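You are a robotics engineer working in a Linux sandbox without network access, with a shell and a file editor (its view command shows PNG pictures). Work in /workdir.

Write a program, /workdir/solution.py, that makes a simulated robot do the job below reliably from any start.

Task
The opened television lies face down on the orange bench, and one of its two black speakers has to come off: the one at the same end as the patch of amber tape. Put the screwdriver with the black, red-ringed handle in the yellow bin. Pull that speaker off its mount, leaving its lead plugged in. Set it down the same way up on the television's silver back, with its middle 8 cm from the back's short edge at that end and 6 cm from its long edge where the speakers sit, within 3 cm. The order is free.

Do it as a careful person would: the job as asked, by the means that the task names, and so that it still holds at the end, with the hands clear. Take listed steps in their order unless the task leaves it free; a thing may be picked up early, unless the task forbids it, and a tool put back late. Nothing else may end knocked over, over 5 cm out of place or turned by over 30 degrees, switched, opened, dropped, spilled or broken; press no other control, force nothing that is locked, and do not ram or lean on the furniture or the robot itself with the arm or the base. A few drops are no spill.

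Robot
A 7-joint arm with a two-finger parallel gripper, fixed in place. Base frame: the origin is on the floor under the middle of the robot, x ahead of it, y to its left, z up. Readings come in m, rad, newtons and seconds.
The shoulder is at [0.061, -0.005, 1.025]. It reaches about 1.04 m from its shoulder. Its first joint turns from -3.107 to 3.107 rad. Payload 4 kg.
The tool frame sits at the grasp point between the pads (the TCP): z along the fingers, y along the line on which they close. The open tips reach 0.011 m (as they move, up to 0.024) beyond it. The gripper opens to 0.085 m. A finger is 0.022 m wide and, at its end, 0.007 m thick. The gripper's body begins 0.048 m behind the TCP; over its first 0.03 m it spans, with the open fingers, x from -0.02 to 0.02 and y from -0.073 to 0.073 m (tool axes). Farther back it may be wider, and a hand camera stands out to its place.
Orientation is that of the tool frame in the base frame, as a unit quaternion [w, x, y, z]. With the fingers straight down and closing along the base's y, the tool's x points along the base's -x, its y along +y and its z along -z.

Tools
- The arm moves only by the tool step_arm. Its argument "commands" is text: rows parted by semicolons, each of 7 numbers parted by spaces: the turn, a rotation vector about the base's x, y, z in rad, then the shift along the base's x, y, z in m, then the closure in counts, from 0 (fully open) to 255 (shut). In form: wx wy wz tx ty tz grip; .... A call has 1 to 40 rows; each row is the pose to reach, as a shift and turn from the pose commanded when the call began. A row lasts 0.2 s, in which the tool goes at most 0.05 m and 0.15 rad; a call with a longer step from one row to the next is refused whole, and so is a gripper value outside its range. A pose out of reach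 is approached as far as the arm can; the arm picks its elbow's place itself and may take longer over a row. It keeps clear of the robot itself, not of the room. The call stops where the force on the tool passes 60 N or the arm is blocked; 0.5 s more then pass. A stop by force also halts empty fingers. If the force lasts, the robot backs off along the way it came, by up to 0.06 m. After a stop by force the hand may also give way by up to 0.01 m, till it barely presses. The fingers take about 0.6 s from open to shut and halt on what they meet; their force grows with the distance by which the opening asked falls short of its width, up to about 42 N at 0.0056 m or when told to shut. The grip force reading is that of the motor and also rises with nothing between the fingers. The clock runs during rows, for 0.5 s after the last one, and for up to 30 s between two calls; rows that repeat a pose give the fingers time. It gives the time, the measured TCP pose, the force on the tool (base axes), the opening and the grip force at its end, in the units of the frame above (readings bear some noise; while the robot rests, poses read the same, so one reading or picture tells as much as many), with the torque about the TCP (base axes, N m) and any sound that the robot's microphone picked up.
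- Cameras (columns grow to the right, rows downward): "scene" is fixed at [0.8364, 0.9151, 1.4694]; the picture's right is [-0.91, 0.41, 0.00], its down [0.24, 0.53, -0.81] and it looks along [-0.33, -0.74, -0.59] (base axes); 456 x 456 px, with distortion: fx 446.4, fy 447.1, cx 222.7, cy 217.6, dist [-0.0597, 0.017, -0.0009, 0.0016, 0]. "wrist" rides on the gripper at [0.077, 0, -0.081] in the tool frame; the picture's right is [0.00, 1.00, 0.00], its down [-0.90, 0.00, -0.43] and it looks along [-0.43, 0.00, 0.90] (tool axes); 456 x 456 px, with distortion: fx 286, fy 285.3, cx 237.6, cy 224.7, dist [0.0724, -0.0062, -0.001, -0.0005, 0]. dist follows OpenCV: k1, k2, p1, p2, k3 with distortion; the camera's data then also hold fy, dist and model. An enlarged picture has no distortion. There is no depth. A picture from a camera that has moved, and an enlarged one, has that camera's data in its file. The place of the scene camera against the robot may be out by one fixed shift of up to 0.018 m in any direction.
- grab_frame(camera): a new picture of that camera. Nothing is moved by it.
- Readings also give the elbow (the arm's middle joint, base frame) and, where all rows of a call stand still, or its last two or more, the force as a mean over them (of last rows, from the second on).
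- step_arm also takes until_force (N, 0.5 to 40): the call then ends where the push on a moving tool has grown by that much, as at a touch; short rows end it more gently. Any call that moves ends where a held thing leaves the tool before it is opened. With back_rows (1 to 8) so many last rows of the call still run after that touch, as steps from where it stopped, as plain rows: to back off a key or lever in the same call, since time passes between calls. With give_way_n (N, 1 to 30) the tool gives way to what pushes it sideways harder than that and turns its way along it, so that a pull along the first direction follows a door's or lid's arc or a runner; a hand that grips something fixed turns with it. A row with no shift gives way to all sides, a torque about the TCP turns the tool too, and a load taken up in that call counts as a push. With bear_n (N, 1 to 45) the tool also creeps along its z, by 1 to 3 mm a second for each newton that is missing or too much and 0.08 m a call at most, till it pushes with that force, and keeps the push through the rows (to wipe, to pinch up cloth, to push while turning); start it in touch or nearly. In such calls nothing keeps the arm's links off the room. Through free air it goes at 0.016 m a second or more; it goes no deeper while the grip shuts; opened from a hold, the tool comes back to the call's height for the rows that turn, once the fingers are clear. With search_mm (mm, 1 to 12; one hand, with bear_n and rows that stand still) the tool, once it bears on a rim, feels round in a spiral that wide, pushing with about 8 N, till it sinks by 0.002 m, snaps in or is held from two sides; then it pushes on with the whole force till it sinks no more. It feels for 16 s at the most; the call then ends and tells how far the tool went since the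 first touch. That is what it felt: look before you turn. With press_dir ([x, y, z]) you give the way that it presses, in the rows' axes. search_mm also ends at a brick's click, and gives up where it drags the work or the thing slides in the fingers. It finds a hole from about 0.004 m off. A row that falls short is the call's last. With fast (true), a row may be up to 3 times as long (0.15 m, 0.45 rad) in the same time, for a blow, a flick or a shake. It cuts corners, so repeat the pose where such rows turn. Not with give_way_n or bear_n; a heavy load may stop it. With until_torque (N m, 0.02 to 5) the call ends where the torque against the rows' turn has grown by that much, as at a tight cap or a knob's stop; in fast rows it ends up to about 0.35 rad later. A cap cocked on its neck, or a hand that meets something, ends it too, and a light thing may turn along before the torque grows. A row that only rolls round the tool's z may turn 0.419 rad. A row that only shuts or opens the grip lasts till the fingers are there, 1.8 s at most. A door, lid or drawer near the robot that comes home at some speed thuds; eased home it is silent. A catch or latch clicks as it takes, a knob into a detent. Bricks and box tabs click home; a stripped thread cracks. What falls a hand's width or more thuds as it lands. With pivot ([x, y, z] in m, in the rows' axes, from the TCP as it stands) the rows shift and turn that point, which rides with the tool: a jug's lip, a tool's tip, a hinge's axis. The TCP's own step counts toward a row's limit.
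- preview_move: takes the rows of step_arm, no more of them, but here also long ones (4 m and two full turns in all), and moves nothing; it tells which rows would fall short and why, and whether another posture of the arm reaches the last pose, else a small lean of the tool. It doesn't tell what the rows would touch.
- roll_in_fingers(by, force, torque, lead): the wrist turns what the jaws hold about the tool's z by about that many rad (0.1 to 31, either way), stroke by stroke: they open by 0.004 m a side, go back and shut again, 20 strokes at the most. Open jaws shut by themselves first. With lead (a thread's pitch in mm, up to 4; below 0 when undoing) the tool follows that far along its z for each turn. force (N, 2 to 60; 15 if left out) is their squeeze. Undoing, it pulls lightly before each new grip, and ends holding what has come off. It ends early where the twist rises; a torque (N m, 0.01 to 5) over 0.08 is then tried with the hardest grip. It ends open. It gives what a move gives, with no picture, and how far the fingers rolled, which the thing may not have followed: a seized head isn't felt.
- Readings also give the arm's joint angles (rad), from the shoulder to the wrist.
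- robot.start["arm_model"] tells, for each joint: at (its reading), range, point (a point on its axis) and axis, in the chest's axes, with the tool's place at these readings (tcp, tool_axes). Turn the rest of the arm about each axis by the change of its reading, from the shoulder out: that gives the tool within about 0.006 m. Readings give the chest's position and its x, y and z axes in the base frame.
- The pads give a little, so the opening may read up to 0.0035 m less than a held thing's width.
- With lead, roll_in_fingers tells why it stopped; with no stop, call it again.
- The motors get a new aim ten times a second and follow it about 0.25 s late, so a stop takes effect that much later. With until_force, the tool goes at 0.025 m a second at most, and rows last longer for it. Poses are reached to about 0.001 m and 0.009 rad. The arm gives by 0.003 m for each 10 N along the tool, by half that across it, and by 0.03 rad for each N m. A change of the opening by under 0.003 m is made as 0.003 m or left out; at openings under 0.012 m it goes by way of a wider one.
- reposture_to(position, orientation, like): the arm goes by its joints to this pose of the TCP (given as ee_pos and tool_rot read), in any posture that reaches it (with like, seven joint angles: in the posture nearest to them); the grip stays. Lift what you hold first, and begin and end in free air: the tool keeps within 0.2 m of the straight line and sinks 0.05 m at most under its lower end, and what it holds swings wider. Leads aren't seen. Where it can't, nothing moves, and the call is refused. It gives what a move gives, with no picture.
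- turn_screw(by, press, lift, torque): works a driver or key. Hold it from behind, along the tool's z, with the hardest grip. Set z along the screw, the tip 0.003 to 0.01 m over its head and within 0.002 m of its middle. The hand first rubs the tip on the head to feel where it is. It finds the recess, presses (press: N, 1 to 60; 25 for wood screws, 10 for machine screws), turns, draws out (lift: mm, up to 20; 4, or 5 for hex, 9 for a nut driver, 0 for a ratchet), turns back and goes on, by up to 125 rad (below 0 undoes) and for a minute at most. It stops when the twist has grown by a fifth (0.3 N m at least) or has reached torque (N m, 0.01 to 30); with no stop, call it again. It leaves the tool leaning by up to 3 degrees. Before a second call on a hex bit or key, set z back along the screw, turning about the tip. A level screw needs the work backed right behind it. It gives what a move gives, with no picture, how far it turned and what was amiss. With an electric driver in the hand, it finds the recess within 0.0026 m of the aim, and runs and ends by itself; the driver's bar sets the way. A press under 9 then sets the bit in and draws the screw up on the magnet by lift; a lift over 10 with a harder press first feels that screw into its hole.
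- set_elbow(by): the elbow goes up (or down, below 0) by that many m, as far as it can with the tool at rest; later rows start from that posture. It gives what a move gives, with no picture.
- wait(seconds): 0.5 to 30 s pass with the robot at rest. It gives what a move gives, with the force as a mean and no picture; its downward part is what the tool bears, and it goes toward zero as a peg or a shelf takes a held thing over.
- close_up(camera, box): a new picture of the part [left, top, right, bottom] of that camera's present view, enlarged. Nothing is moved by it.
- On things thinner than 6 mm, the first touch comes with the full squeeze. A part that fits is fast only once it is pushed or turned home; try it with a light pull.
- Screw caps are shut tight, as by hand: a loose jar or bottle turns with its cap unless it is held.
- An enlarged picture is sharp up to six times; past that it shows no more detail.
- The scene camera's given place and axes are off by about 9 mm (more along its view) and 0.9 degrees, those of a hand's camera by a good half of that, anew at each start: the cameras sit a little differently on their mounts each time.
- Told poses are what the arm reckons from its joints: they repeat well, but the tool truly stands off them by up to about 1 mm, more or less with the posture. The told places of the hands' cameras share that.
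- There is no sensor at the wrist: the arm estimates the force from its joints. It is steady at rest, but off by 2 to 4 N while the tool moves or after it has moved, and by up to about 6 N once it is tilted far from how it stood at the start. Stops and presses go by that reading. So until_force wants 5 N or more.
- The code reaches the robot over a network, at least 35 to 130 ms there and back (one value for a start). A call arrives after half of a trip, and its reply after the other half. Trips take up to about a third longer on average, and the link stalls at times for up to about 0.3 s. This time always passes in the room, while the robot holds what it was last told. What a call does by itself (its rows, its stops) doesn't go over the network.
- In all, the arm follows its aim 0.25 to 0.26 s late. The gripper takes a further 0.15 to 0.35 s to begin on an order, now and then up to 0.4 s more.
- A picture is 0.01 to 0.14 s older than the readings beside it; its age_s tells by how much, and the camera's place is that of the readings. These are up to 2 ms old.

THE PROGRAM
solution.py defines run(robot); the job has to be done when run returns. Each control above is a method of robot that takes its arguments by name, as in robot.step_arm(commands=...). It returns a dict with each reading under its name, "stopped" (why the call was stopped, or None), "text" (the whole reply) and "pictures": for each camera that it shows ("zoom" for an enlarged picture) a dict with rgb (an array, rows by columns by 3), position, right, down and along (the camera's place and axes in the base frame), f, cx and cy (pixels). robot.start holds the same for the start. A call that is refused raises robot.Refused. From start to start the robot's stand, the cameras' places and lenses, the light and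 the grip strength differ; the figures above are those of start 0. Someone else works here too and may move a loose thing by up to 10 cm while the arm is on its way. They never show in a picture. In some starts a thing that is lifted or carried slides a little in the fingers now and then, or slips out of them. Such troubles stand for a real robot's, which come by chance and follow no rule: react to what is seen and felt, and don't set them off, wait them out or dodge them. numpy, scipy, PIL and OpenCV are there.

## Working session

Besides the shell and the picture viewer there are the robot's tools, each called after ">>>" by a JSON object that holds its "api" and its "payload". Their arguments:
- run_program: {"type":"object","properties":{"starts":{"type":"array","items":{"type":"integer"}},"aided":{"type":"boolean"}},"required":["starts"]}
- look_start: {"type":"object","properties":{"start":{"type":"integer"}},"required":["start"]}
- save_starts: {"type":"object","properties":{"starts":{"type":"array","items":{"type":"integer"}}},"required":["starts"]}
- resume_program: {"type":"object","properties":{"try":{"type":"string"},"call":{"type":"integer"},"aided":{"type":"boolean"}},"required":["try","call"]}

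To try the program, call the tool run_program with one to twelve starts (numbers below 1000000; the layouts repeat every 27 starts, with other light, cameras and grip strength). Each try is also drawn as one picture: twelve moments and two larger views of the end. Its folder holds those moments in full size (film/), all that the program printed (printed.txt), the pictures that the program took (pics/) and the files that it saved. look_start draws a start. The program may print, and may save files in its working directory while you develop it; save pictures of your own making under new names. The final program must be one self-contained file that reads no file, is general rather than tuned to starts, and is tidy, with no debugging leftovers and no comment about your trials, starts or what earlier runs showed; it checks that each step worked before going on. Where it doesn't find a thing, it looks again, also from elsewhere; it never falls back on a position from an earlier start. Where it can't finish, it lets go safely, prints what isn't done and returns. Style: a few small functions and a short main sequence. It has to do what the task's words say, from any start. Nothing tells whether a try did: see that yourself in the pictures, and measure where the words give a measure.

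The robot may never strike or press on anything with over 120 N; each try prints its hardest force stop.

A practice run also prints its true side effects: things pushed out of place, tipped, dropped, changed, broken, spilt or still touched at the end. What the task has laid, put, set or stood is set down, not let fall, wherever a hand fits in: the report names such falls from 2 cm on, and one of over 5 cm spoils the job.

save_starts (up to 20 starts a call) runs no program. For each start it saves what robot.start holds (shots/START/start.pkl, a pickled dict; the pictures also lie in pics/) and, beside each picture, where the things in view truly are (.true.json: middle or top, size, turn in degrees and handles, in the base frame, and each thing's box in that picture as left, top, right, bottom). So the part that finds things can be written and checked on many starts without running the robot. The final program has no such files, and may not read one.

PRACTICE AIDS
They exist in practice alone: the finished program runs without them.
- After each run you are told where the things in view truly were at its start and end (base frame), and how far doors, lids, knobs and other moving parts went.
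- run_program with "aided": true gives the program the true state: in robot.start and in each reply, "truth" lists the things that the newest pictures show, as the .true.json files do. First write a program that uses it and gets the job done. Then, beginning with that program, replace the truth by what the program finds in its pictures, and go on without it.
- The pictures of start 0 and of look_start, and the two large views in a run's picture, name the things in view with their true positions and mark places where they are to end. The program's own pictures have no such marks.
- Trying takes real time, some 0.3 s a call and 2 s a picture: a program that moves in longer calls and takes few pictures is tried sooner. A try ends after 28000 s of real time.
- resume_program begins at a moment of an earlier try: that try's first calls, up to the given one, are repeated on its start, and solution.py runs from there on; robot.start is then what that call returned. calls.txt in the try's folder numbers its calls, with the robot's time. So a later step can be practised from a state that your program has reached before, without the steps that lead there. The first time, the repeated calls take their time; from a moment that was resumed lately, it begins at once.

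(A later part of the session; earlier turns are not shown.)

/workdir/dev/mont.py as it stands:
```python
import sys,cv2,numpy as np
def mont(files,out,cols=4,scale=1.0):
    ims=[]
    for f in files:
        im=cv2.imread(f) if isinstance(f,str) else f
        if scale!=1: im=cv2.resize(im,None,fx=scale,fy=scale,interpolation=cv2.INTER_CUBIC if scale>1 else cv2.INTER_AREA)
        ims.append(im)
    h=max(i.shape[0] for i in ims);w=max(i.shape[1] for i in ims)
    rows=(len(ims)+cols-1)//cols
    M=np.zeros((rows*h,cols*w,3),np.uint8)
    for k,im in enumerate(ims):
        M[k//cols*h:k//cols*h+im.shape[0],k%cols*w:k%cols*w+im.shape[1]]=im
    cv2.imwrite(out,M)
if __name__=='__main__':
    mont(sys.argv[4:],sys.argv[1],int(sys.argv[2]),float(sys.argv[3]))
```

>>> {"api": "run_program", "payload": {"starts": [65,66,67,68,69,70,71,72,73,74,75,76], "aided": false}}

```text
start 65: the program ran to its end; ended at 89 s after 46 calls; force stops 0; side effects: none; picture: runs/023_start65/film.png
truly, at the start (base frame, m): black cross-head screwdriver middle [0.487, 0.186, 0.807], turned -150.0 degrees; salvage bin middle [0.52, -0.18, 0.817], turned 0.0 degrees; opened television middle [0.54, 0.403, 0.801], turned -85.0 degrees; right speaker middle [0.401, 0.257, 0.813], turned -85.0 degrees; main board middle [0.511, 0.353, 0.812], turned 170.0 degrees; right speaker lead middle [0.427, 0.382, 0.803]; key and sensor board middle [0.369, 0.386, 0.795], turned -85.0 degrees; tape on the bracket middle [0.4, 0.392, 0.801], its own corners [[0.388, 0.431, 0.801], [0.395, 0.351, 0.801], [0.413, 0.353, 0.801], [0.406, 0.433, 0.801]], 100% lying open; speaker lead plug middle [0.447, 0.435, 0.808], turned 170.0 degrees
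truly, at the end (base frame, m): black cross-head screwdriver middle [0.52, -0.182, 0.79], turned -90.0 degrees; salvage bin middle [0.52, -0.18, 0.817], turned 0.0 degrees; opened television middle [0.539, 0.402, 0.801], turned -85.0 degrees; right speaker middle [0.458, 0.194, 0.811], turned -82.0 degrees; right speaker lead middle [0.448, 0.325, 0.809]; main board middle [0.51, 0.353, 0.812], turned 170.0 degrees; amber tape middle [0.643, 0.228, 0.8], its own corners [[0.627, 0.254, 0.8], [0.629, 0.201, 0.8], [0.659, 0.202, 0.8], [0.657, 0.255, 0.8]], 100% lying open; tin lid middle [0.582, -0.047, 0.784], turned -90.0 degrees; tape on the bracket middle [0.4, 0.392, 0.801], its own corners [[0.387, 0.431, 0.801], [0.395, 0.351, 0.801], [0.412, 0.353, 0.801], [0.405, 0.433, 0.801]], 100% lying open; key and sensor board middle [0.368, 0.386, 0.794], turned -85.0 degrees; ribbon strand middle [0.611, 0.366, 0.802]; tape on the ribbon middle [0.619, 0.363, 0.801], its own corners [[0.64, 0.396, 0.799], [0.587, 0.342, 0.799], [0.598, 0.331, 0.799], [0.65, 0.385, 0.799]], 100% lying open; ribbon strand middle [0.612, 0.37, 0.802]; ribbon strand middle [0.614, 0.375, 0.803]; television bezel middle [0.532, 0.402, 0.789], turned -85.0 degrees; ribbon strand middle [0.615, 0.379, 0.802]
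The screwdriver is laid in the bin.
The speaker stands 9 mm from its place.

start 66: the program ran to its end; ended at 87 s after 46 calls; force stops 0; side effects: none; picture: runs/023_start66/film.png
truly, at the start (base frame, m): black cross-head screwdriver middle [0.537, 0.186, 0.807], turned -150.0 degrees; salvage bin middle [0.57, -0.18, 0.817], turned 0.0 degrees; opened television middle [0.59, 0.403, 0.801], turned -85.0 degrees; right speaker middle [0.451, 0.257, 0.813], turned -85.0 degrees; key and sensor board middle [0.419, 0.386, 0.795], turned -85.0 degrees; tape on the bracket middle [0.45, 0.392, 0.801], its own corners [[0.438, 0.431, 0.801], [0.445, 0.351, 0.801], [0.463, 0.353, 0.801], [0.456, 0.433, 0.801]], 100% lying open; right speaker lead middle [0.477, 0.382, 0.803]; left speaker middle [0.427, 0.504, 0.813], turned -85.0 degrees; left speaker lead middle [0.464, 0.462, 0.806]; speaker lead plug middle [0.497, 0.435, 0.808], turned 170.0 degrees; key lead middle [0.488, 0.446, 0.802]; main board middle [0.561, 0.353, 0.812], turned 170.0 degrees
truly, at the end (base frame, m): black cross-head screwdriver middle [0.571, -0.184, 0.79], turned -91.0 degrees; salvage bin middle [0.57, -0.18, 0.817], turned 0.0 degrees; opened television middle [0.59, 0.403, 0.801], turned -84.0 degrees; right speaker middle [0.507, 0.196, 0.811], turned -84.0 degrees; right speaker lead middle [0.499, 0.325, 0.809]; main board middle [0.561, 0.353, 0.812], turned 168.0 degrees; amber tape middle [0.694, 0.229, 0.8], its own corners [[0.678, 0.255, 0.8], [0.68, 0.202, 0.8], [0.71, 0.203, 0.8], [0.708, 0.256, 0.8]], 100% lying open; tin lid middle [0.632, -0.047, 0.784], turned -90.0 degrees; key and sensor board middle [0.419, 0.386, 0.795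], turned -84.0 degrees; ribbon strand middle [0.662, 0.367, 0.802]; tape on the ribbon middle [0.67, 0.364, 0.801], its own corners [[0.691, 0.397, 0.799], [0.638, 0.343, 0.799], [0.649, 0.331, 0.799], [0.701, 0.386, 0.799]], 100% lying open; ribbon strand middle [0.663, 0.371, 0.802]; television bezel middle [0.583, 0.402, 0.789], turned -84.0 degrees; ribbon strand middle [0.665, 0.375, 0.803]; ribbon strand middle [0.666, 0.379, 0.802]; ribbon strand middle [0.667, 0.383, 0.802]
The screwdriver is laid in the bin.
The speaker stands 10 mm from its place.

start 67: the program ran to its end; ended at 90 s after 46 calls; force stops 0; side effects: none; picture: runs/023_start67/film.png
truly, at the start (base frame, m): black cross-head screwdriver middle [0.487, 0.136, 0.807], turned -150.0 degrees; salvage bin middle [0.52, -0.23, 0.817], turned 0.0 degrees; opened television middle [0.54, 0.353, 0.801], turned -85.0 degrees; right speaker middle [0.401, 0.207, 0.813], turned -85.0 degrees; tin lid middle [0.582, -0.097, 0.784], turned -90.0 degrees
truly, at the end (base frame, m): black cross-head screwdriver middle [0.521, -0.231, 0.79], turned -90.0 degrees; salvage bin middle [0.52, -0.23, 0.817], turned 0.0 degrees; opened television middle [0.539, 0.352, 0.801], turned -85.0 degrees; right speaker middle [0.456, 0.145, 0.811], turned -84.0 degrees; right speaker lead middle [0.448, 0.276, 0.809]; main board middle [0.51, 0.303, 0.813], turned 167.0 degrees; amber tape middle [0.643, 0.178, 0.8], its own corners [[0.627, 0.204, 0.8], [0.628, 0.151, 0.8], [0.658, 0.152, 0.8], [0.657, 0.205, 0.8]], 100% lying open; tin lid middle [0.582, -0.097, 0.784], turned -90.0 degrees; tape on the bracket middle [0.4, 0.342, 0.801], its own corners [[0.387, 0.381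, 0.801], [0.395, 0.301, 0.801], [0.413, 0.303, 0.801], [0.405, 0.383, 0.801]], 100% lying open; key and sensor board middle [0.368, 0.336, 0.795], turned -85.0 degrees; ribbon strand middle [0.611, 0.317, 0.803]; tape on the ribbon middle [0.619, 0.313, 0.801], its own corners [[0.64, 0.346, 0.8], [0.587, 0.292, 0.799], [0.598, 0.281, 0.799], [0.65, 0.335, 0.8]], 100% lying open; ribbon strand middle [0.612, 0.321, 0.803]; television bezel middle [0.532, 0.352, 0.789], turned -85.0 degrees; ribbon strand middle [0.614, 0.325, 0.803]; ribbon strand middle [0.615, 0.329, 0.803]
The screwdriver is laid in the bin.
The speaker stands 9 mm from its place.

start 68: the program ran to its end; ended at 92 s after 46 calls; force stops 0; side effects: none; picture: runs/023_start68/film.png
truly, at the start (base frame, m): black cross-head screwdriver middle [0.537, 0.136, 0.807], turned -150.0 degrees; salvage bin middle [0.57, -0.23, 0.817], turned 0.0 degrees; opened television middle [0.59, 0.353, 0.801], turned -85.0 degrees; right speaker middle [0.451, 0.207, 0.813], turned -85.0 degrees; key and sensor board middle [0.419, 0.336, 0.795], turned -85.0 degrees; tape on the bracket middle [0.45, 0.342, 0.801], its own corners [[0.438, 0.381, 0.801], [0.445, 0.301, 0.801], [0.463, 0.303, 0.801], [0.456, 0.383, 0.801]], 100% lying open; right speaker lead middle [0.477, 0.332, 0.803]; left speaker middle [0.427, 0.454, 0.813], turned -85.0 degrees; left speaker lead middle [0.464, 0.412, 0.806]; speaker lead plug middle [0.497, 0.385, 0.808], turned 170.0 degrees; key lead middle [0.488, 0.396, 0.802]; main board middle [0.561, 0.303, 0.812], turned 170.0 degrees
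truly, at the end (base frame, m): black cross-head screwdriver middle [0.571, -0.233, 0.79], turned -90.0 degrees; salvage bin middle [0.57, -0.23, 0.817], turned 0.0 degrees; opened television middle [0.59, 0.353, 0.801], turned -85.0 degrees; right speaker middle [0.51, 0.146, 0.811], turned -83.0 degrees; right speaker lead middle [0.499, 0.275, 0.809]; main board middle [0.56, 0.303, 0.812], turned 170.0 degrees; amber tape middle [0.694, 0.179, 0.8], its own corners [[0.678, 0.205, 0.8], [0.679, 0.152, 0.8], [0.709, 0.153, 0.8], [0.708, 0.206, 0.8]], 100% lying open; tin lid middle [0.632, -0.097, 0.784], turned -90.0 degrees; tape on the bracket middle [0.45, 0.342, 0.801], its own corners [[0.438, 0.381, 0.801], [0.445, 0.301, 0.801], [0.463, 0.303, 0.801], [0.455, 0.383, 0.801]], 100% lying open; key and sensor board middle [0.419, 0.336, 0.795], turned -85.0 degrees; ribbon strand middle [0.662, 0.317, 0.803]; tape on the ribbon middle [0.67, 0.314, 0.801], its own corners [[0.691, 0.347, 0.799], [0.638, 0.293, 0.799], [0.649, 0.281, 0.799], [0.701, 0.336, 0.799]], 100% lying open; ribbon strand middle [0.663, 0.321, 0.802]; television bezel middle [0.583, 0.352, 0.789], turned -85.0 degrees; ribbon strand middle [0.664, 0.325, 0.803]; ribbon strand middle [0.665, 0.329, 0.802]
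The screwdriver is laid in the bin.
The speaker stands 10 mm from its place.

start 69: the program ran to its end; ended at 92 s after 46 calls; force stops 0; side effects: none; picture: runs/023_start69/film.png
truly, at the start (base frame, m): black cross-head screwdriver middle [0.587, 0.136, 0.807], turned -150.0 degrees; salvage bin middle [0.62, -0.23, 0.817], turned 0.0 degrees; opened television middle [0.64, 0.353, 0.801], turned -85.0 degrees; right speaker middle [0.501, 0.207, 0.813], turned -85.0 degrees; right speaker lead middle [0.527, 0.332, 0.803]; tape on the bracket middle [0.5, 0.342, 0.801], its own corners [[0.488, 0.381, 0.801], [0.495, 0.301, 0.801], [0.513, 0.303, 0.801], [0.506, 0.383, 0.801]], 100% lying open; key and sensor board middle [0.469, 0.336, 0.795], turned -85.0 degrees; main board middle [0.611, 0.303, 0.812], turned 170.0 degrees; speaker lead plug middle [0.547, 0.385, 0.808], turned 170.0 degrees; left speaker lead middle [0.514, 0.412, 0.806]; key lead middle [0.538, 0.396, 0.802]; key lead plug middle [0.584, 0.388, 0.808], turned 169.0 degrees; left speaker middle [0.477, 0.454, 0.813], turned -85.0 degrees; backlight lead plug middle [0.605, 0.39, 0.808], turned 170.0 degrees; television bezel middle [0.633, 0.352, 0.789], turned -85.0 degrees; tape over the leads middle [0.595, 0.42, 0.8], its own corners [[0.56, 0.404, 0.799], [0.634, 0.42, 0.799], [0.631, 0.436, 0.799], [0.556, 0.42, 0.799]], 100% lying open
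truly, at the end (base frame, m): black cross-head screwdriver middle [0.619, -0.231, 0.79], turned -90.0 degrees; salvage bin middle [0.62, -0.23, 0.817], turned 0.0 degrees; opened television middle [0.638, 0.352, 0.801], turned -85.0 degrees; right speaker middle [0.559, 0.144, 0.811], turned -83.0 degrees; right speaker lead middle [0.547, 0.275, 0.809]; main board middle [0.609, 0.303, 0.812], turned 169.0 degrees; amber tape middle [0.742, 0.178, 0.8], its own corners [[0.726, 0.204, 0.799], [0.728, 0.151, 0.8], [0.758, 0.152, 0.8], [0.756, 0.205, 0.8]], 100% lying open; tin lid middle [0.682, -0.097, 0.784], turned -90.0 degrees; tape on the bracket middle [0.499, 0.342, 0.801], its own corners [[0.486, 0.381, 0.801], [0.494, 0.301, 0.801], [0.512, 0.303, 0.801], [0.504, 0.383, 0.801]], 100% lying open; key and sensor board middle [0.467, 0.336, 0.795], turned -85.0 degrees; tape on the ribbon middle [0.718, 0.313, 0.801], its own corners [[0.739, 0.346, 0.799], [0.686, 0.292, 0.799], [0.697, 0.281, 0.799], [0.749, 0.335, 0.799]], 100% lying open; television bezel middle [0.631, 0.352, 0.789], turned -85.0 degrees; ribbon plug middle [0.763, 0.3, 0.803], turned -85.0 degrees; key lead middle [0.536, 0.396, 0.802]; tape over the leads middle [0.594, 0.42, 0.8], its own corners [[0.559, 0.403, 0.799], [0.633, 0.419, 0.799], [0.63, 0.436, 0.799], [0.555, 0.42, 0.799]], 100% lying open; source board cover middle [0.787, 0.36, 0.808], turned to -0.0 degrees (shut 0.0, open 130.0)
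truly, parts that move: source board cover turns from 0 (shut) to 130 (open) degrees: -0 at the start, -0 to -0 on the way, -0 at the end
The screwdriver is laid in the bin.
The speaker stands 10 mm from its place.

start 70: the program ran to its end; ended at 90 s after 46 calls; force stops 0; side effects: none; picture: runs/023_start70/film.png
truly, at the start (base frame, m): black cross-head screwdriver middle [0.487, 0.186, 0.807], turned -150.0 degrees; salvage bin middle [0.52, -0.18, 0.817], turned 0.0 degrees; opened television middle [0.54, 0.403, 0.801], turned -85.0 degrees; right speaker middle [0.401, 0.257, 0.813], turned -85.0 degrees; main board middle [0.511, 0.353, 0.812], turned 170.0 degrees; right speaker lead middle [0.427, 0.382, 0.803]; tape on the bracket middle [0.4, 0.392, 0.801], its own corners [[0.388, 0.431, 0.801], [0.395, 0.351, 0.801], [0.413, 0.353, 0.801], [0.406, 0.433, 0.801]], 100% lying open; key and sensor board middle [0.369, 0.386, 0.795], turned -85.0 degrees; speaker lead plug middle [0.447, 0.435, 0.808], turned 170.0 degrees; key lead plug middle [0.484, 0.438, 0.808], turned 169.0 degrees; key lead middle [0.438, 0.446, 0.802]; left speaker lead middle [0.414, 0.462, 0.806]; backlight lead plug middle [0.505, 0.44, 0.808], turned 170.0 degrees; television bezel middle [0.533, 0.402, 0.789], turned -85.0 degrees; left speaker middle [0.377, 0.504, 0.813], turned -85.0 degrees; tape over the leads middle [0.495, 0.47, 0.8], its own corners [[0.46, 0.454, 0.799], [0.534, 0.47, 0.799], [0.531, 0.486, 0.799], [0.456, 0.47, 0.799]], 100% lying open
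truly, at the end (base frame, m): black cross-head screwdriver middle [0.52, -0.18, 0.79], turned -90.0 degrees; salvage bin middle [0.52, -0.18, 0.817], turned 0.0 degrees; opened television middle [0.54, 0.403, 0.801], turned -85.0 degrees; right speaker middle [0.458, 0.196, 0.811], turned -84.0 degrees; right speaker lead middle [0.448, 0.326, 0.809]; main board middle [0.51, 0.353, 0.812], turned 175.0 degrees; amber tape middle [0.643, 0.229, 0.799], its own corners [[0.627, 0.255, 0.799], [0.629, 0.202, 0.799], [0.659, 0.202, 0.8], [0.657, 0.256, 0.799]], 100% lying open; tin lid middle [0.582, -0.047, 0.784], turned -90.0 degrees; tape on the bracket middle [0.4, 0.392, 0.801], its own corners [[0.387, 0.431, 0.801], [0.395, 0.351, 0.801], [0.413, 0.353, 0.801], [0.405, 0.433, 0.801]], 100% lying open; key and sensor board middle [0.368, 0.386, 0.794], turned -85.0 degrees; ribbon strand middle [0.612, 0.367, 0.802]; tape on the ribbon middle [0.62, 0.364, 0.801], its own corners [[0.64, 0.397, 0.799], [0.587, 0.343, 0.799], [0.599, 0.331, 0.799], [0.651, 0.386, 0.799]], 100% lying open; ribbon strand middle [0.613, 0.371, 0.802]; television bezel middle [0.532, 0.402, 0.789], turned -85.0 degrees; ribbon strand middle [0.614, 0.375, 0.802]; ribbon strand middle [0.615, 0.379, 0.802]
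The screwdriver is laid in the bin.
The speaker stands 9 mm from its place.

start 71: the program ran to its end; ended at 90 s after 46 calls; force stops 0; side effects: none; picture: runs/023_start71/film.png
truly, at the start (base frame, m): black cross-head screwdriver middle [0.537, 0.186, 0.807], turned -150.0 degrees; salvage bin middle [0.57, -0.18, 0.817], turned 0.0 degrees; opened television middle [0.59, 0.403, 0.801], turned -85.0 degrees; right speaker middle [0.451, 0.257, 0.813], turned -85.0 degrees; tin lid middle [0.632, -0.047, 0.784], turned -90.0 degrees
truly, at the end (base frame, m): black cross-head screwdriver middle [0.571, -0.18, 0.79], turned -90.0 degrees; salvage bin middle [0.57, -0.18, 0.817], turned 0.0 degrees; opened television middle [0.59, 0.402, 0.801], turned -85.0 degrees; right speaker middle [0.507, 0.195, 0.812], turned -84.0 degrees; right speaker lead middle [0.498, 0.326, 0.809]; main board middle [0.56, 0.353, 0.812], turned 171.0 degrees; amber tape middle [0.693, 0.228, 0.8], its own corners [[0.677, 0.255, 0.8], [0.679, 0.201, 0.8], [0.709, 0.202, 0.8], [0.707, 0.255, 0.8]], 100% lying open; tin lid middle [0.632, -0.047, 0.784], turned -90.0 degrees; tape on the bracket middle [0.45, 0.392, 0.801], its own corners [[0.437, 0.431, 0.801], [0.445, 0.351, 0.801], [0.463, 0.353, 0.801], [0.455, 0.433, 0.801]], 100% lying open; key and sensor board middle [0.418, 0.386, 0.794], turned -85.0 degrees; ribbon strand middle [0.662, 0.367, 0.802]; tape on the ribbon middle [0.67, 0.364, 0.801], its own corners [[0.69, 0.397, 0.799], [0.638, 0.343, 0.799], [0.649, 0.331, 0.799], [0.701, 0.386, 0.799]], 100% lying open; ribbon strand middle [0.663, 0.371, 0.802]; television bezel middle [0.582, 0.402, 0.789], turned -85.0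 degrees; ribbon strand middle [0.664, 0.375, 0.803]; ribbon strand middle [0.665, 0.379, 0.803]
The screwdriver is laid in the bin.
The speaker stands 10 mm from its place.

start 72: the program ran to its end; ended at 89 s after 46 calls; force stops 0; side effects: none; picture: runs/023_start72/film.png
truly, at the start (base frame, m): black cross-head screwdriver middle [0.487, 0.136, 0.807], turned -150.0 degrees; salvage bin middle [0.52, -0.23, 0.817], turned 0.0 degrees; opened television middle [0.54, 0.353, 0.801], turned -85.0 degrees; right speaker middle [0.401, 0.207, 0.813], turned -85.0 degrees; main board middle [0.511, 0.303, 0.812], turned 170.0 degrees; board screw middle [0.445, 0.253, 0.804], turned -85.0 degrees; board screw middle [0.437, 0.337, 0.804], turned -85.0 degrees; right speaker lead middle [0.427, 0.332, 0.803]; tape on the bracket middle [0.4, 0.342, 0.801], its own corners [[0.388, 0.381, 0.801], [0.395, 0.301, 0.801], [0.413, 0.303, 0.801], [0.406, 0.383, 0.801]], 100% lying open; key lead plug middle [0.484, 0.388, 0.808], turned 169.0 degrees; speaker lead plug middle [0.447, 0.385, 0.808], turned 170.0 degrees; backlight lead plug middle [0.505, 0.39, 0.808], turned 170.0 degrees; ribbon strand middle [0.612, 0.317, 0.802]; television bezel middle [0.533, 0.352, 0.789], turned -85.0 degrees; ribbon strand middle [0.613, 0.321, 0.802]; key lead middle [0.438, 0.396, 0.802]
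truly, at the end (base frame, m): black cross-head screwdriver middle [0.52, -0.23, 0.79], turned -90.0 degrees; salvage bin middle [0.52, -0.23, 0.817], turned 0.0 degrees; opened television middle [0.54, 0.353, 0.801], turned -85.0 degrees; right speaker middle [0.46, 0.147, 0.811], turned -85.0 degrees; right speaker lead middle [0.449, 0.277, 0.809]; main board middle [0.51, 0.303, 0.812], turned 174.0 degrees; amber tape middle [0.643, 0.179, 0.8], its own corners [[0.628, 0.205, 0.799], [0.629, 0.152, 0.799], [0.659, 0.153, 0.8], [0.658, 0.206, 0.8]], 100% lying open; tin lid middle [0.582, -0.097, 0.784], turned -90.0 degrees; tape on the bracket middle [0.4, 0.342, 0.801], its own corners [[0.387, 0.381, 0.801], [0.395, 0.301, 0.801], [0.413, 0.303, 0.801], [0.405, 0.383, 0.801]], 100% lying open; ribbon strand middle [0.612, 0.317, 0.802]; tape on the ribbon middle [0.62, 0.314, 0.801], its own corners [[0.64, 0.347, 0.799], [0.588, 0.293, 0.799], [0.599, 0.281, 0.799], [0.651, 0.336, 0.799]], 100% lying open; ribbon strand middle [0.613, 0.321, 0.802]; ribbon strand middle [0.614, 0.325, 0.803]; television bezel middle [0.532, 0.352, 0.789], turned -85.0 degrees; ribbon strand middle [0.615, 0.329, 0.802]; ribbon strand middle [0.616, 0.333, 0.802]
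The screwdriver is laid in the bin.
The speaker stands 10 mm from its place.

start 73: the program ran to its end; ended at 91 s after 46 calls; force stops 0; side effects: none; picture: runs/023_start73/film.png
truly, at the start (base frame, m): black cross-head screwdriver middle [0.537, 0.136, 0.807], turned -150.0 degrees; salvage bin middle [0.57, -0.23, 0.817], turned 0.0 degrees; opened television middle [0.59, 0.353, 0.801], turned -85.0 degrees; right speaker middle [0.451, 0.207, 0.813], turned -85.0 degrees
truly, at the end (base frame, m): black cross-head screwdriver middle [0.571, -0.233, 0.79], turned -90.0 degrees; salvage bin middle [0.57, -0.23, 0.817], turned 0.0 degrees; opened television middle [0.59, 0.353, 0.801], turned -85.0 degrees; right speaker middle [0.51, 0.145, 0.811], turned -81.0 degrees; right speaker lead middle [0.499, 0.275, 0.808]; main board middle [0.561, 0.303, 0.812], turned 169.0 degrees; amber tape middle [0.694, 0.179, 0.8], its own corners [[0.678, 0.205, 0.8], [0.68, 0.152, 0.8], [0.71, 0.153, 0.8], [0.708, 0.206, 0.8]], 100% lying open; tin lid middle [0.632, -0.097, 0.784], turned -90.0 degrees; tape on the bracket middle [0.45, 0.342, 0.801], its own corners [[0.438, 0.381, 0.801], [0.445, 0.302, 0.801], [0.463, 0.303, 0.801], [0.455, 0.383, 0.801]], 100% lying open; ribbon strand middle [0.662, 0.317, 0.803]; tape on the ribbon middle [0.67, 0.314, 0.801], its own corners [[0.691, 0.347, 0.799], [0.638, 0.293, 0.799], [0.649, 0.282, 0.799], [0.701, 0.336, 0.799]], 100% lying open; ribbon strand middle [0.663, 0.321, 0.802]; ribbon strand middle [0.664, 0.325, 0.803]; television bezel middle [0.583, 0.352, 0.789], turned -85.0 degrees; ribbon strand middle [0.666, 0.329, 0.802]; ribbon strand middle [0.667, 0.334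, 0.802]
The screwdriver is laid in the bin.
The speaker stands 10 mm from its place.

start 74: the program ran to its end; ended at 90 s after 46 calls; force stops 0; side effects: none; picture: runs/023_start74/film.png
truly, at the start (base frame, m): black cross-head screwdriver middle [0.587, 0.136, 0.807], turned -150.0 degrees; salvage bin middle [0.62, -0.23, 0.817], turned 0.0 degrees; opened television middle [0.64, 0.353, 0.801], turned -85.0 degrees; right speaker middle [0.501, 0.207, 0.813], turned -85.0 degrees; key and sensor board middle [0.469, 0.336, 0.795], turned -85.0 degrees; tape on the bracket middle [0.5, 0.342, 0.801], its own corners [[0.488, 0.381, 0.801], [0.495, 0.301, 0.801], [0.513, 0.303, 0.801], [0.505, 0.383, 0.801]], 100% lying open; right speaker lead middle [0.527, 0.332, 0.803]; main board middle [0.611, 0.303, 0.812], turned 170.0 degrees; speaker lead plug middle [0.546, 0.385, 0.808], turned 170.0 degrees; left speaker lead middle [0.514, 0.412, 0.806]; key lead middle [0.538, 0.396, 0.802]; key lead plug middle [0.584, 0.389, 0.808], turned 169.0 degrees; backlight lead plug middle [0.605, 0.391, 0.808], turned 170.0 degrees; left speaker middle [0.477, 0.454, 0.813], turned -85.0 degrees; television bezel middle [0.633, 0.352, 0.789], turned -85.0 degrees; tape over the leads middle [0.595, 0.42, 0.8], its own corners [[0.56, 0.404, 0.799], [0.634, 0.42, 0.799], [0.631, 0.436, 0.799], [0.556, 0.42, 0.799]], 100% lying open
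truly, at the end (base frame, m): black cross-head screwdriver middle [0.621, -0.23, 0.79], turned -90.0 degrees; salvage bin middle [0.62, -0.23, 0.817], turned 0.0 degrees; opened television middle [0.64, 0.353, 0.801], turned -85.0 degrees; right speaker middle [0.56, 0.147, 0.811], turned -83.0 degrees; right speaker lead middle [0.549, 0.276, 0.809]; main board middle [0.61, 0.303, 0.812], turned 170.0 degrees; amber tape middle [0.743, 0.179, 0.8], its own corners [[0.728, 0.205, 0.799], [0.729, 0.152, 0.799], [0.759, 0.152, 0.8], [0.758, 0.206, 0.8]], 100% lying open; tin lid middle [0.682, -0.097, 0.784], turned -90.0 degrees; tape on the bracket middle [0.5, 0.342, 0.801], its own corners [[0.488, 0.381, 0.801], [0.495, 0.301, 0.801], [0.513, 0.303, 0.801], [0.505, 0.383, 0.801]], 100% lying open; key and sensor board middle [0.468, 0.336, 0.795], turned -85.0 degrees; tape on the ribbon middle [0.72, 0.314, 0.801], its own corners [[0.74, 0.347, 0.799], [0.688, 0.293, 0.799], [0.699, 0.281, 0.799], [0.751, 0.336, 0.799]], 100% lying open; television bezel middle [0.633, 0.352, 0.789], turned -85.0 degrees; ribbon plug middle [0.764, 0.3, 0.803], turned -85.0 degrees; key lead middle [0.538, 0.396, 0.802]; left speaker lead middle [0.513, 0.412, 0.806]; tape over the leads middle [0.595, 0.42, 0.8], its own corners [[0.56, 0.404, 0.799], [0.634, 0.42, 0.799], [0.631, 0.436, 0.799], [0.556, 0.42, 0.799]], 100% lying open
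The screwdriver is laid in the bin.
The speaker stands 11 mm from its place.

start 75: the program ran to its end; ended at 90 s after 46 calls; force stops 0; side effects: none; picture: runs/023_start75/film.png
truly, at the start (base frame, m): black cross-head screwdriver middle [0.487, 0.186, 0.807], turned -150.0 degrees; salvage bin middle [0.52, -0.18, 0.817], turned 0.0 degrees; opened television middle [0.54, 0.403, 0.801], turned -85.0 degrees; right speaker middle [0.401, 0.257, 0.813], turned -85.0 degrees; spare screw middle [0.572, -0.055, 0.786], turned -6.0 degrees; tin lid middle [0.582, -0.047, 0.784], turned -90.0 degrees; amber tape middle [0.644, 0.229, 0.8], its own corners [[0.628, 0.255, 0.8], [0.63, 0.202, 0.8], [0.66, 0.203, 0.8], [0.658, 0.256, 0.8]], 100% lying open; main board middle [0.511, 0.353, 0.812], turned 170.0 degrees
truly, at the end (base frame, m): black cross-head screwdriver middle [0.521, -0.182, 0.79], turned -90.0 degrees; salvage bin middle [0.52, -0.18, 0.817], turned 0.0 degrees; opened television middle [0.541, 0.403, 0.801], turned -84.0 degrees; right speaker middle [0.458, 0.195, 0.811], turned -84.0 degrees; right speaker lead middle [0.449, 0.325, 0.809]; main board middle [0.511, 0.353, 0.813], turned 166.0 degrees; amber tape middle [0.645, 0.229, 0.8], its own corners [[0.629, 0.255, 0.8], [0.631, 0.202, 0.8], [0.661, 0.203, 0.8], [0.659, 0.256, 0.8]], 100% lying open; tin lid middle [0.582, -0.047, 0.784], turned -90.0 degrees; tape on the bracket middle [0.401, 0.392, 0.801], its own corners [[0.388, 0.431, 0.801], [0.396, 0.351, 0.801], [0.414, 0.353, 0.801], [0.406, 0.432, 0.801]], 100% lying open; key and sensor board middle [0.369, 0.385, 0.795], turned -84.0 degrees; ribbon strand middle [0.613, 0.367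, 0.802]; tape on the ribbon middle [0.621, 0.364, 0.801], its own corners [[0.641, 0.397, 0.799], [0.588, 0.343, 0.799], [0.6, 0.332, 0.799], [0.651, 0.386, 0.799]], 100% lying open; ribbon strand middle [0.614, 0.371, 0.802]; television bezel middle [0.533, 0.402, 0.789], turned -84.0 degrees; ribbon strand middle [0.615, 0.375, 0.803]; ribbon strand middle [0.616, 0.38, 0.802]
The screwdriver is laid in the bin.
The speaker stands 10 mm from its place.

start 76: the program ran to its end; ended at 92 s after 46 calls; force stops 0; side effects: none; picture: runs/023_start76/film.png
truly, at the start (base frame, m): black cross-head screwdriver middle [0.537, 0.186, 0.807], turned -150.0 degrees; salvage bin middle [0.57, -0.18, 0.817], turned 0.0 degrees; opened television middle [0.59, 0.403, 0.801], turned -85.0 degrees; right speaker middle [0.451, 0.257, 0.813], turned -85.0 degrees; tin lid middle [0.632, -0.047, 0.784], turned -90.0 degrees
truly, at the end (base frame, m): black cross-head screwdriver middle [0.571, -0.181, 0.79], turned -90.0 degrees; salvage bin middle [0.57, -0.18, 0.817], turned 0.0 degrees; opened television middle [0.59, 0.402, 0.801], turned -85.0 degrees; right speaker middle [0.509, 0.197, 0.811], turned -83.0 degrees; right speaker lead middle [0.499, 0.326, 0.809]; main board middle [0.56, 0.353, 0.812], turned 168.0 degrees; amber tape middle [0.693, 0.228, 0.8], its own corners [[0.677, 0.254, 0.799], [0.679, 0.201, 0.799], [0.709, 0.202, 0.8], [0.707, 0.255, 0.8]], 100% lying open; tin lid middle [0.632, -0.047, 0.784], turned -90.0 degrees; tape on the bracket middle [0.45, 0.392, 0.801], its own corners [[0.437, 0.431, 0.801], [0.445, 0.351, 0.801], [0.463, 0.353, 0.801], [0.455, 0.433, 0.801]], 100% lying open; ribbon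 strand middle [0.662, 0.367, 0.802]; tape on the ribbon middle [0.67, 0.364, 0.801], its own corners [[0.69, 0.397, 0.799], [0.638, 0.342, 0.799], [0.649, 0.331, 0.799], [0.701, 0.385, 0.799]], 100% lying open; ribbon strand middle [0.663, 0.371, 0.802]; television bezel middle [0.582, 0.402, 0.789], turned -85.0 degrees; ribbon strand middle [0.664, 0.375, 0.802]; ribbon strand middle [0.665, 0.379, 0.802]; ribbon strand middle [0.666, 0.383, 0.802]
The screwdriver is laid in the bin.
The speaker stands 9 mm from its place.
```

```bash
cd /workdir; md5sum solution.py dev/main.py; ls runs | grep 023; ls runs/023_start65 runs/023_start65/film; cat runs/023_start65/printed.txt
python3 - <<'EOF'
import numpy as np
# true end places as reported: TV middle, yaw, speaker, screwdriver, bin
E={65:((.539,.402),-85,(.458,.194),(.52,-.182),(.52,-.18)),
66:((.59,.403),-84,(.507,.196),(.571,-.184),(.57,-.18)),
67:((.539,.352),-85,(.456,.145),(.521,-.231),(.52,-.23)),
68:((.59,.353),-85,(.51,.146),(.571,-.233),(.57,-.23)),
69:((.638,.352),-85,(.559,.144),(.619,-.231),(.62,-.23)),
70:((.54,.403),-85,(.458,.196),(.52,-.18),(.52,-.18)),
71:((.59,.402),-85,(.507,.195),(.571,-.18),(.57,-.18)),
72:((.54,.353),-85,(.46,.147),(.52,-.23),(.52,-.23)),
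73:((.59,.353),-85,(.51,.145),(.571,-.233),(.57,-.23)),
74:((.64,.353),-85,(.56,.147),(.621,-.23),(.62,-.23)),
75:((.541,.403),-84,(.458,.195),(.521,-.182),(.52,-.18)),
76:((.59,.402),-85,(.509,.197),(.571,-.181),(.57,-.18))}
R=lambda d:np.array([[np.cos(np.radians(d)),-np.sin(np.radians(d))],[np.sin(np.radians(d)),np.cos(np.radians(d))]])
g=R(85)@(np.array([.55,.148])-np.array([.64,.353]))
for s,(tv,yaw,sp,sd,b) in E.items():
    print(s,'speaker off goal %.0f mm'%(1000*np.linalg.norm(np.array(sp)-(np.array(tv)+R(yaw)@g))),'screwdriver off bin middle %.0f mm'%(1000*np.linalg.norm(np.subtract(sd,b))))
EOF
```

```text
b25f682498e8777289286fa56947d72a  solution.py
b25f682498e8777289286fa56947d72a  dev/main.py
023_start65
023_start66
023_start67
023_start68
023_start69
023_start70
023_start71
023_start72
023_start73
023_start74
023_start75
023_start76
runs/023_start65:
calls.txt
film
film.png
pics
printed.txt
solution.py

runs/023_start65/film:
00_0s.png
01_7s.png
02_13s.png
03_33s.png
04_40s.png
05_48s.png
06_54s.png
07_59s.png
08_66s.png
09_81s.png
10_88s.png
11_89s.png
The screwdriver is laid in the bin.
The speaker stands 9 mm from its place.
65 speaker off goal 9 mm screwdriver off bin middle 2 mm
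66 speaker off goal 3 mm screwdriver off bin middle 4 mm
67 speaker off goal 7 mm screwdriver off bin middle 1 mm
68 speaker off goal 10 mm screwdriver off bin middle 3 mm
69 speaker off goal 11 mm screwdriver off bin middle 1 mm
70 speaker off goal 8 mm screwdriver off bin middle 0 mm
71 speaker off goal 7 mm screwdriver off bin middle 1 mm
72 speaker off goal 10 mm screwdriver off bin middle 0 mm
73 speaker off goal 10 mm screwdriver off bin middle 3 mm
74 speaker off goal 10 mm screwdriver off bin middle 1 mm
75 speaker off goal 4 mm screwdriver off bin middle 2 mm
76 speaker off goal 9 mm screwdriver off bin middle 1 mm
```

View /workdir/runs/023_start69/film.png

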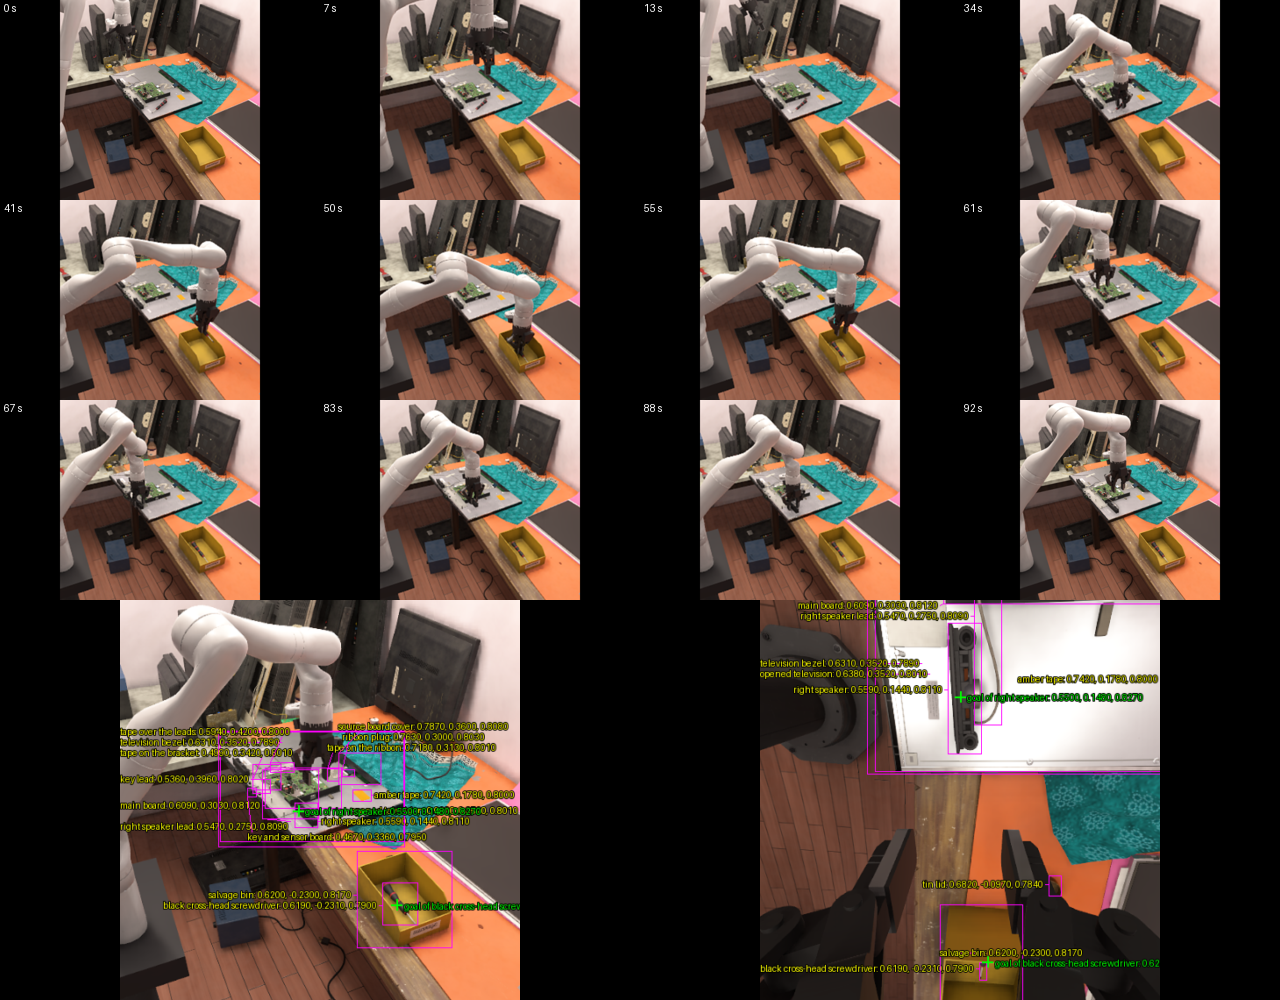

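```bash
cd /workdir; ls runs/023_start65/pics | grep png | tr '\n' ' '; echo
A=""; B=""; for s in $(seq 65 76); do A="$A $(ls runs/023_start$s/pics/*wrist.png | tail -1)"; B="$B runs/023_start$s/film/$(ls runs/023_start$s/film | tail -1)"; done
python3 dev/mont.py /tmp/end_wrist.png 4 0.8 $A; python3 dev/mont.py /tmp/end_scene.png 4 0.8 $B; grep -n -i -E "start [0-9]|trial|debug|open\(|truth" solution.py; wc -l solution.py
```

```text
000_scene.png 000_wrist.png 001_wrist.png 005_wrist.png 007_wrist.png 010_wrist.png 012_wrist.png 015_wrist.png 026_wrist.png 033_wrist.png 036_wrist.png 038_wrist.png 058_wrist.png 
604 solution.py
```

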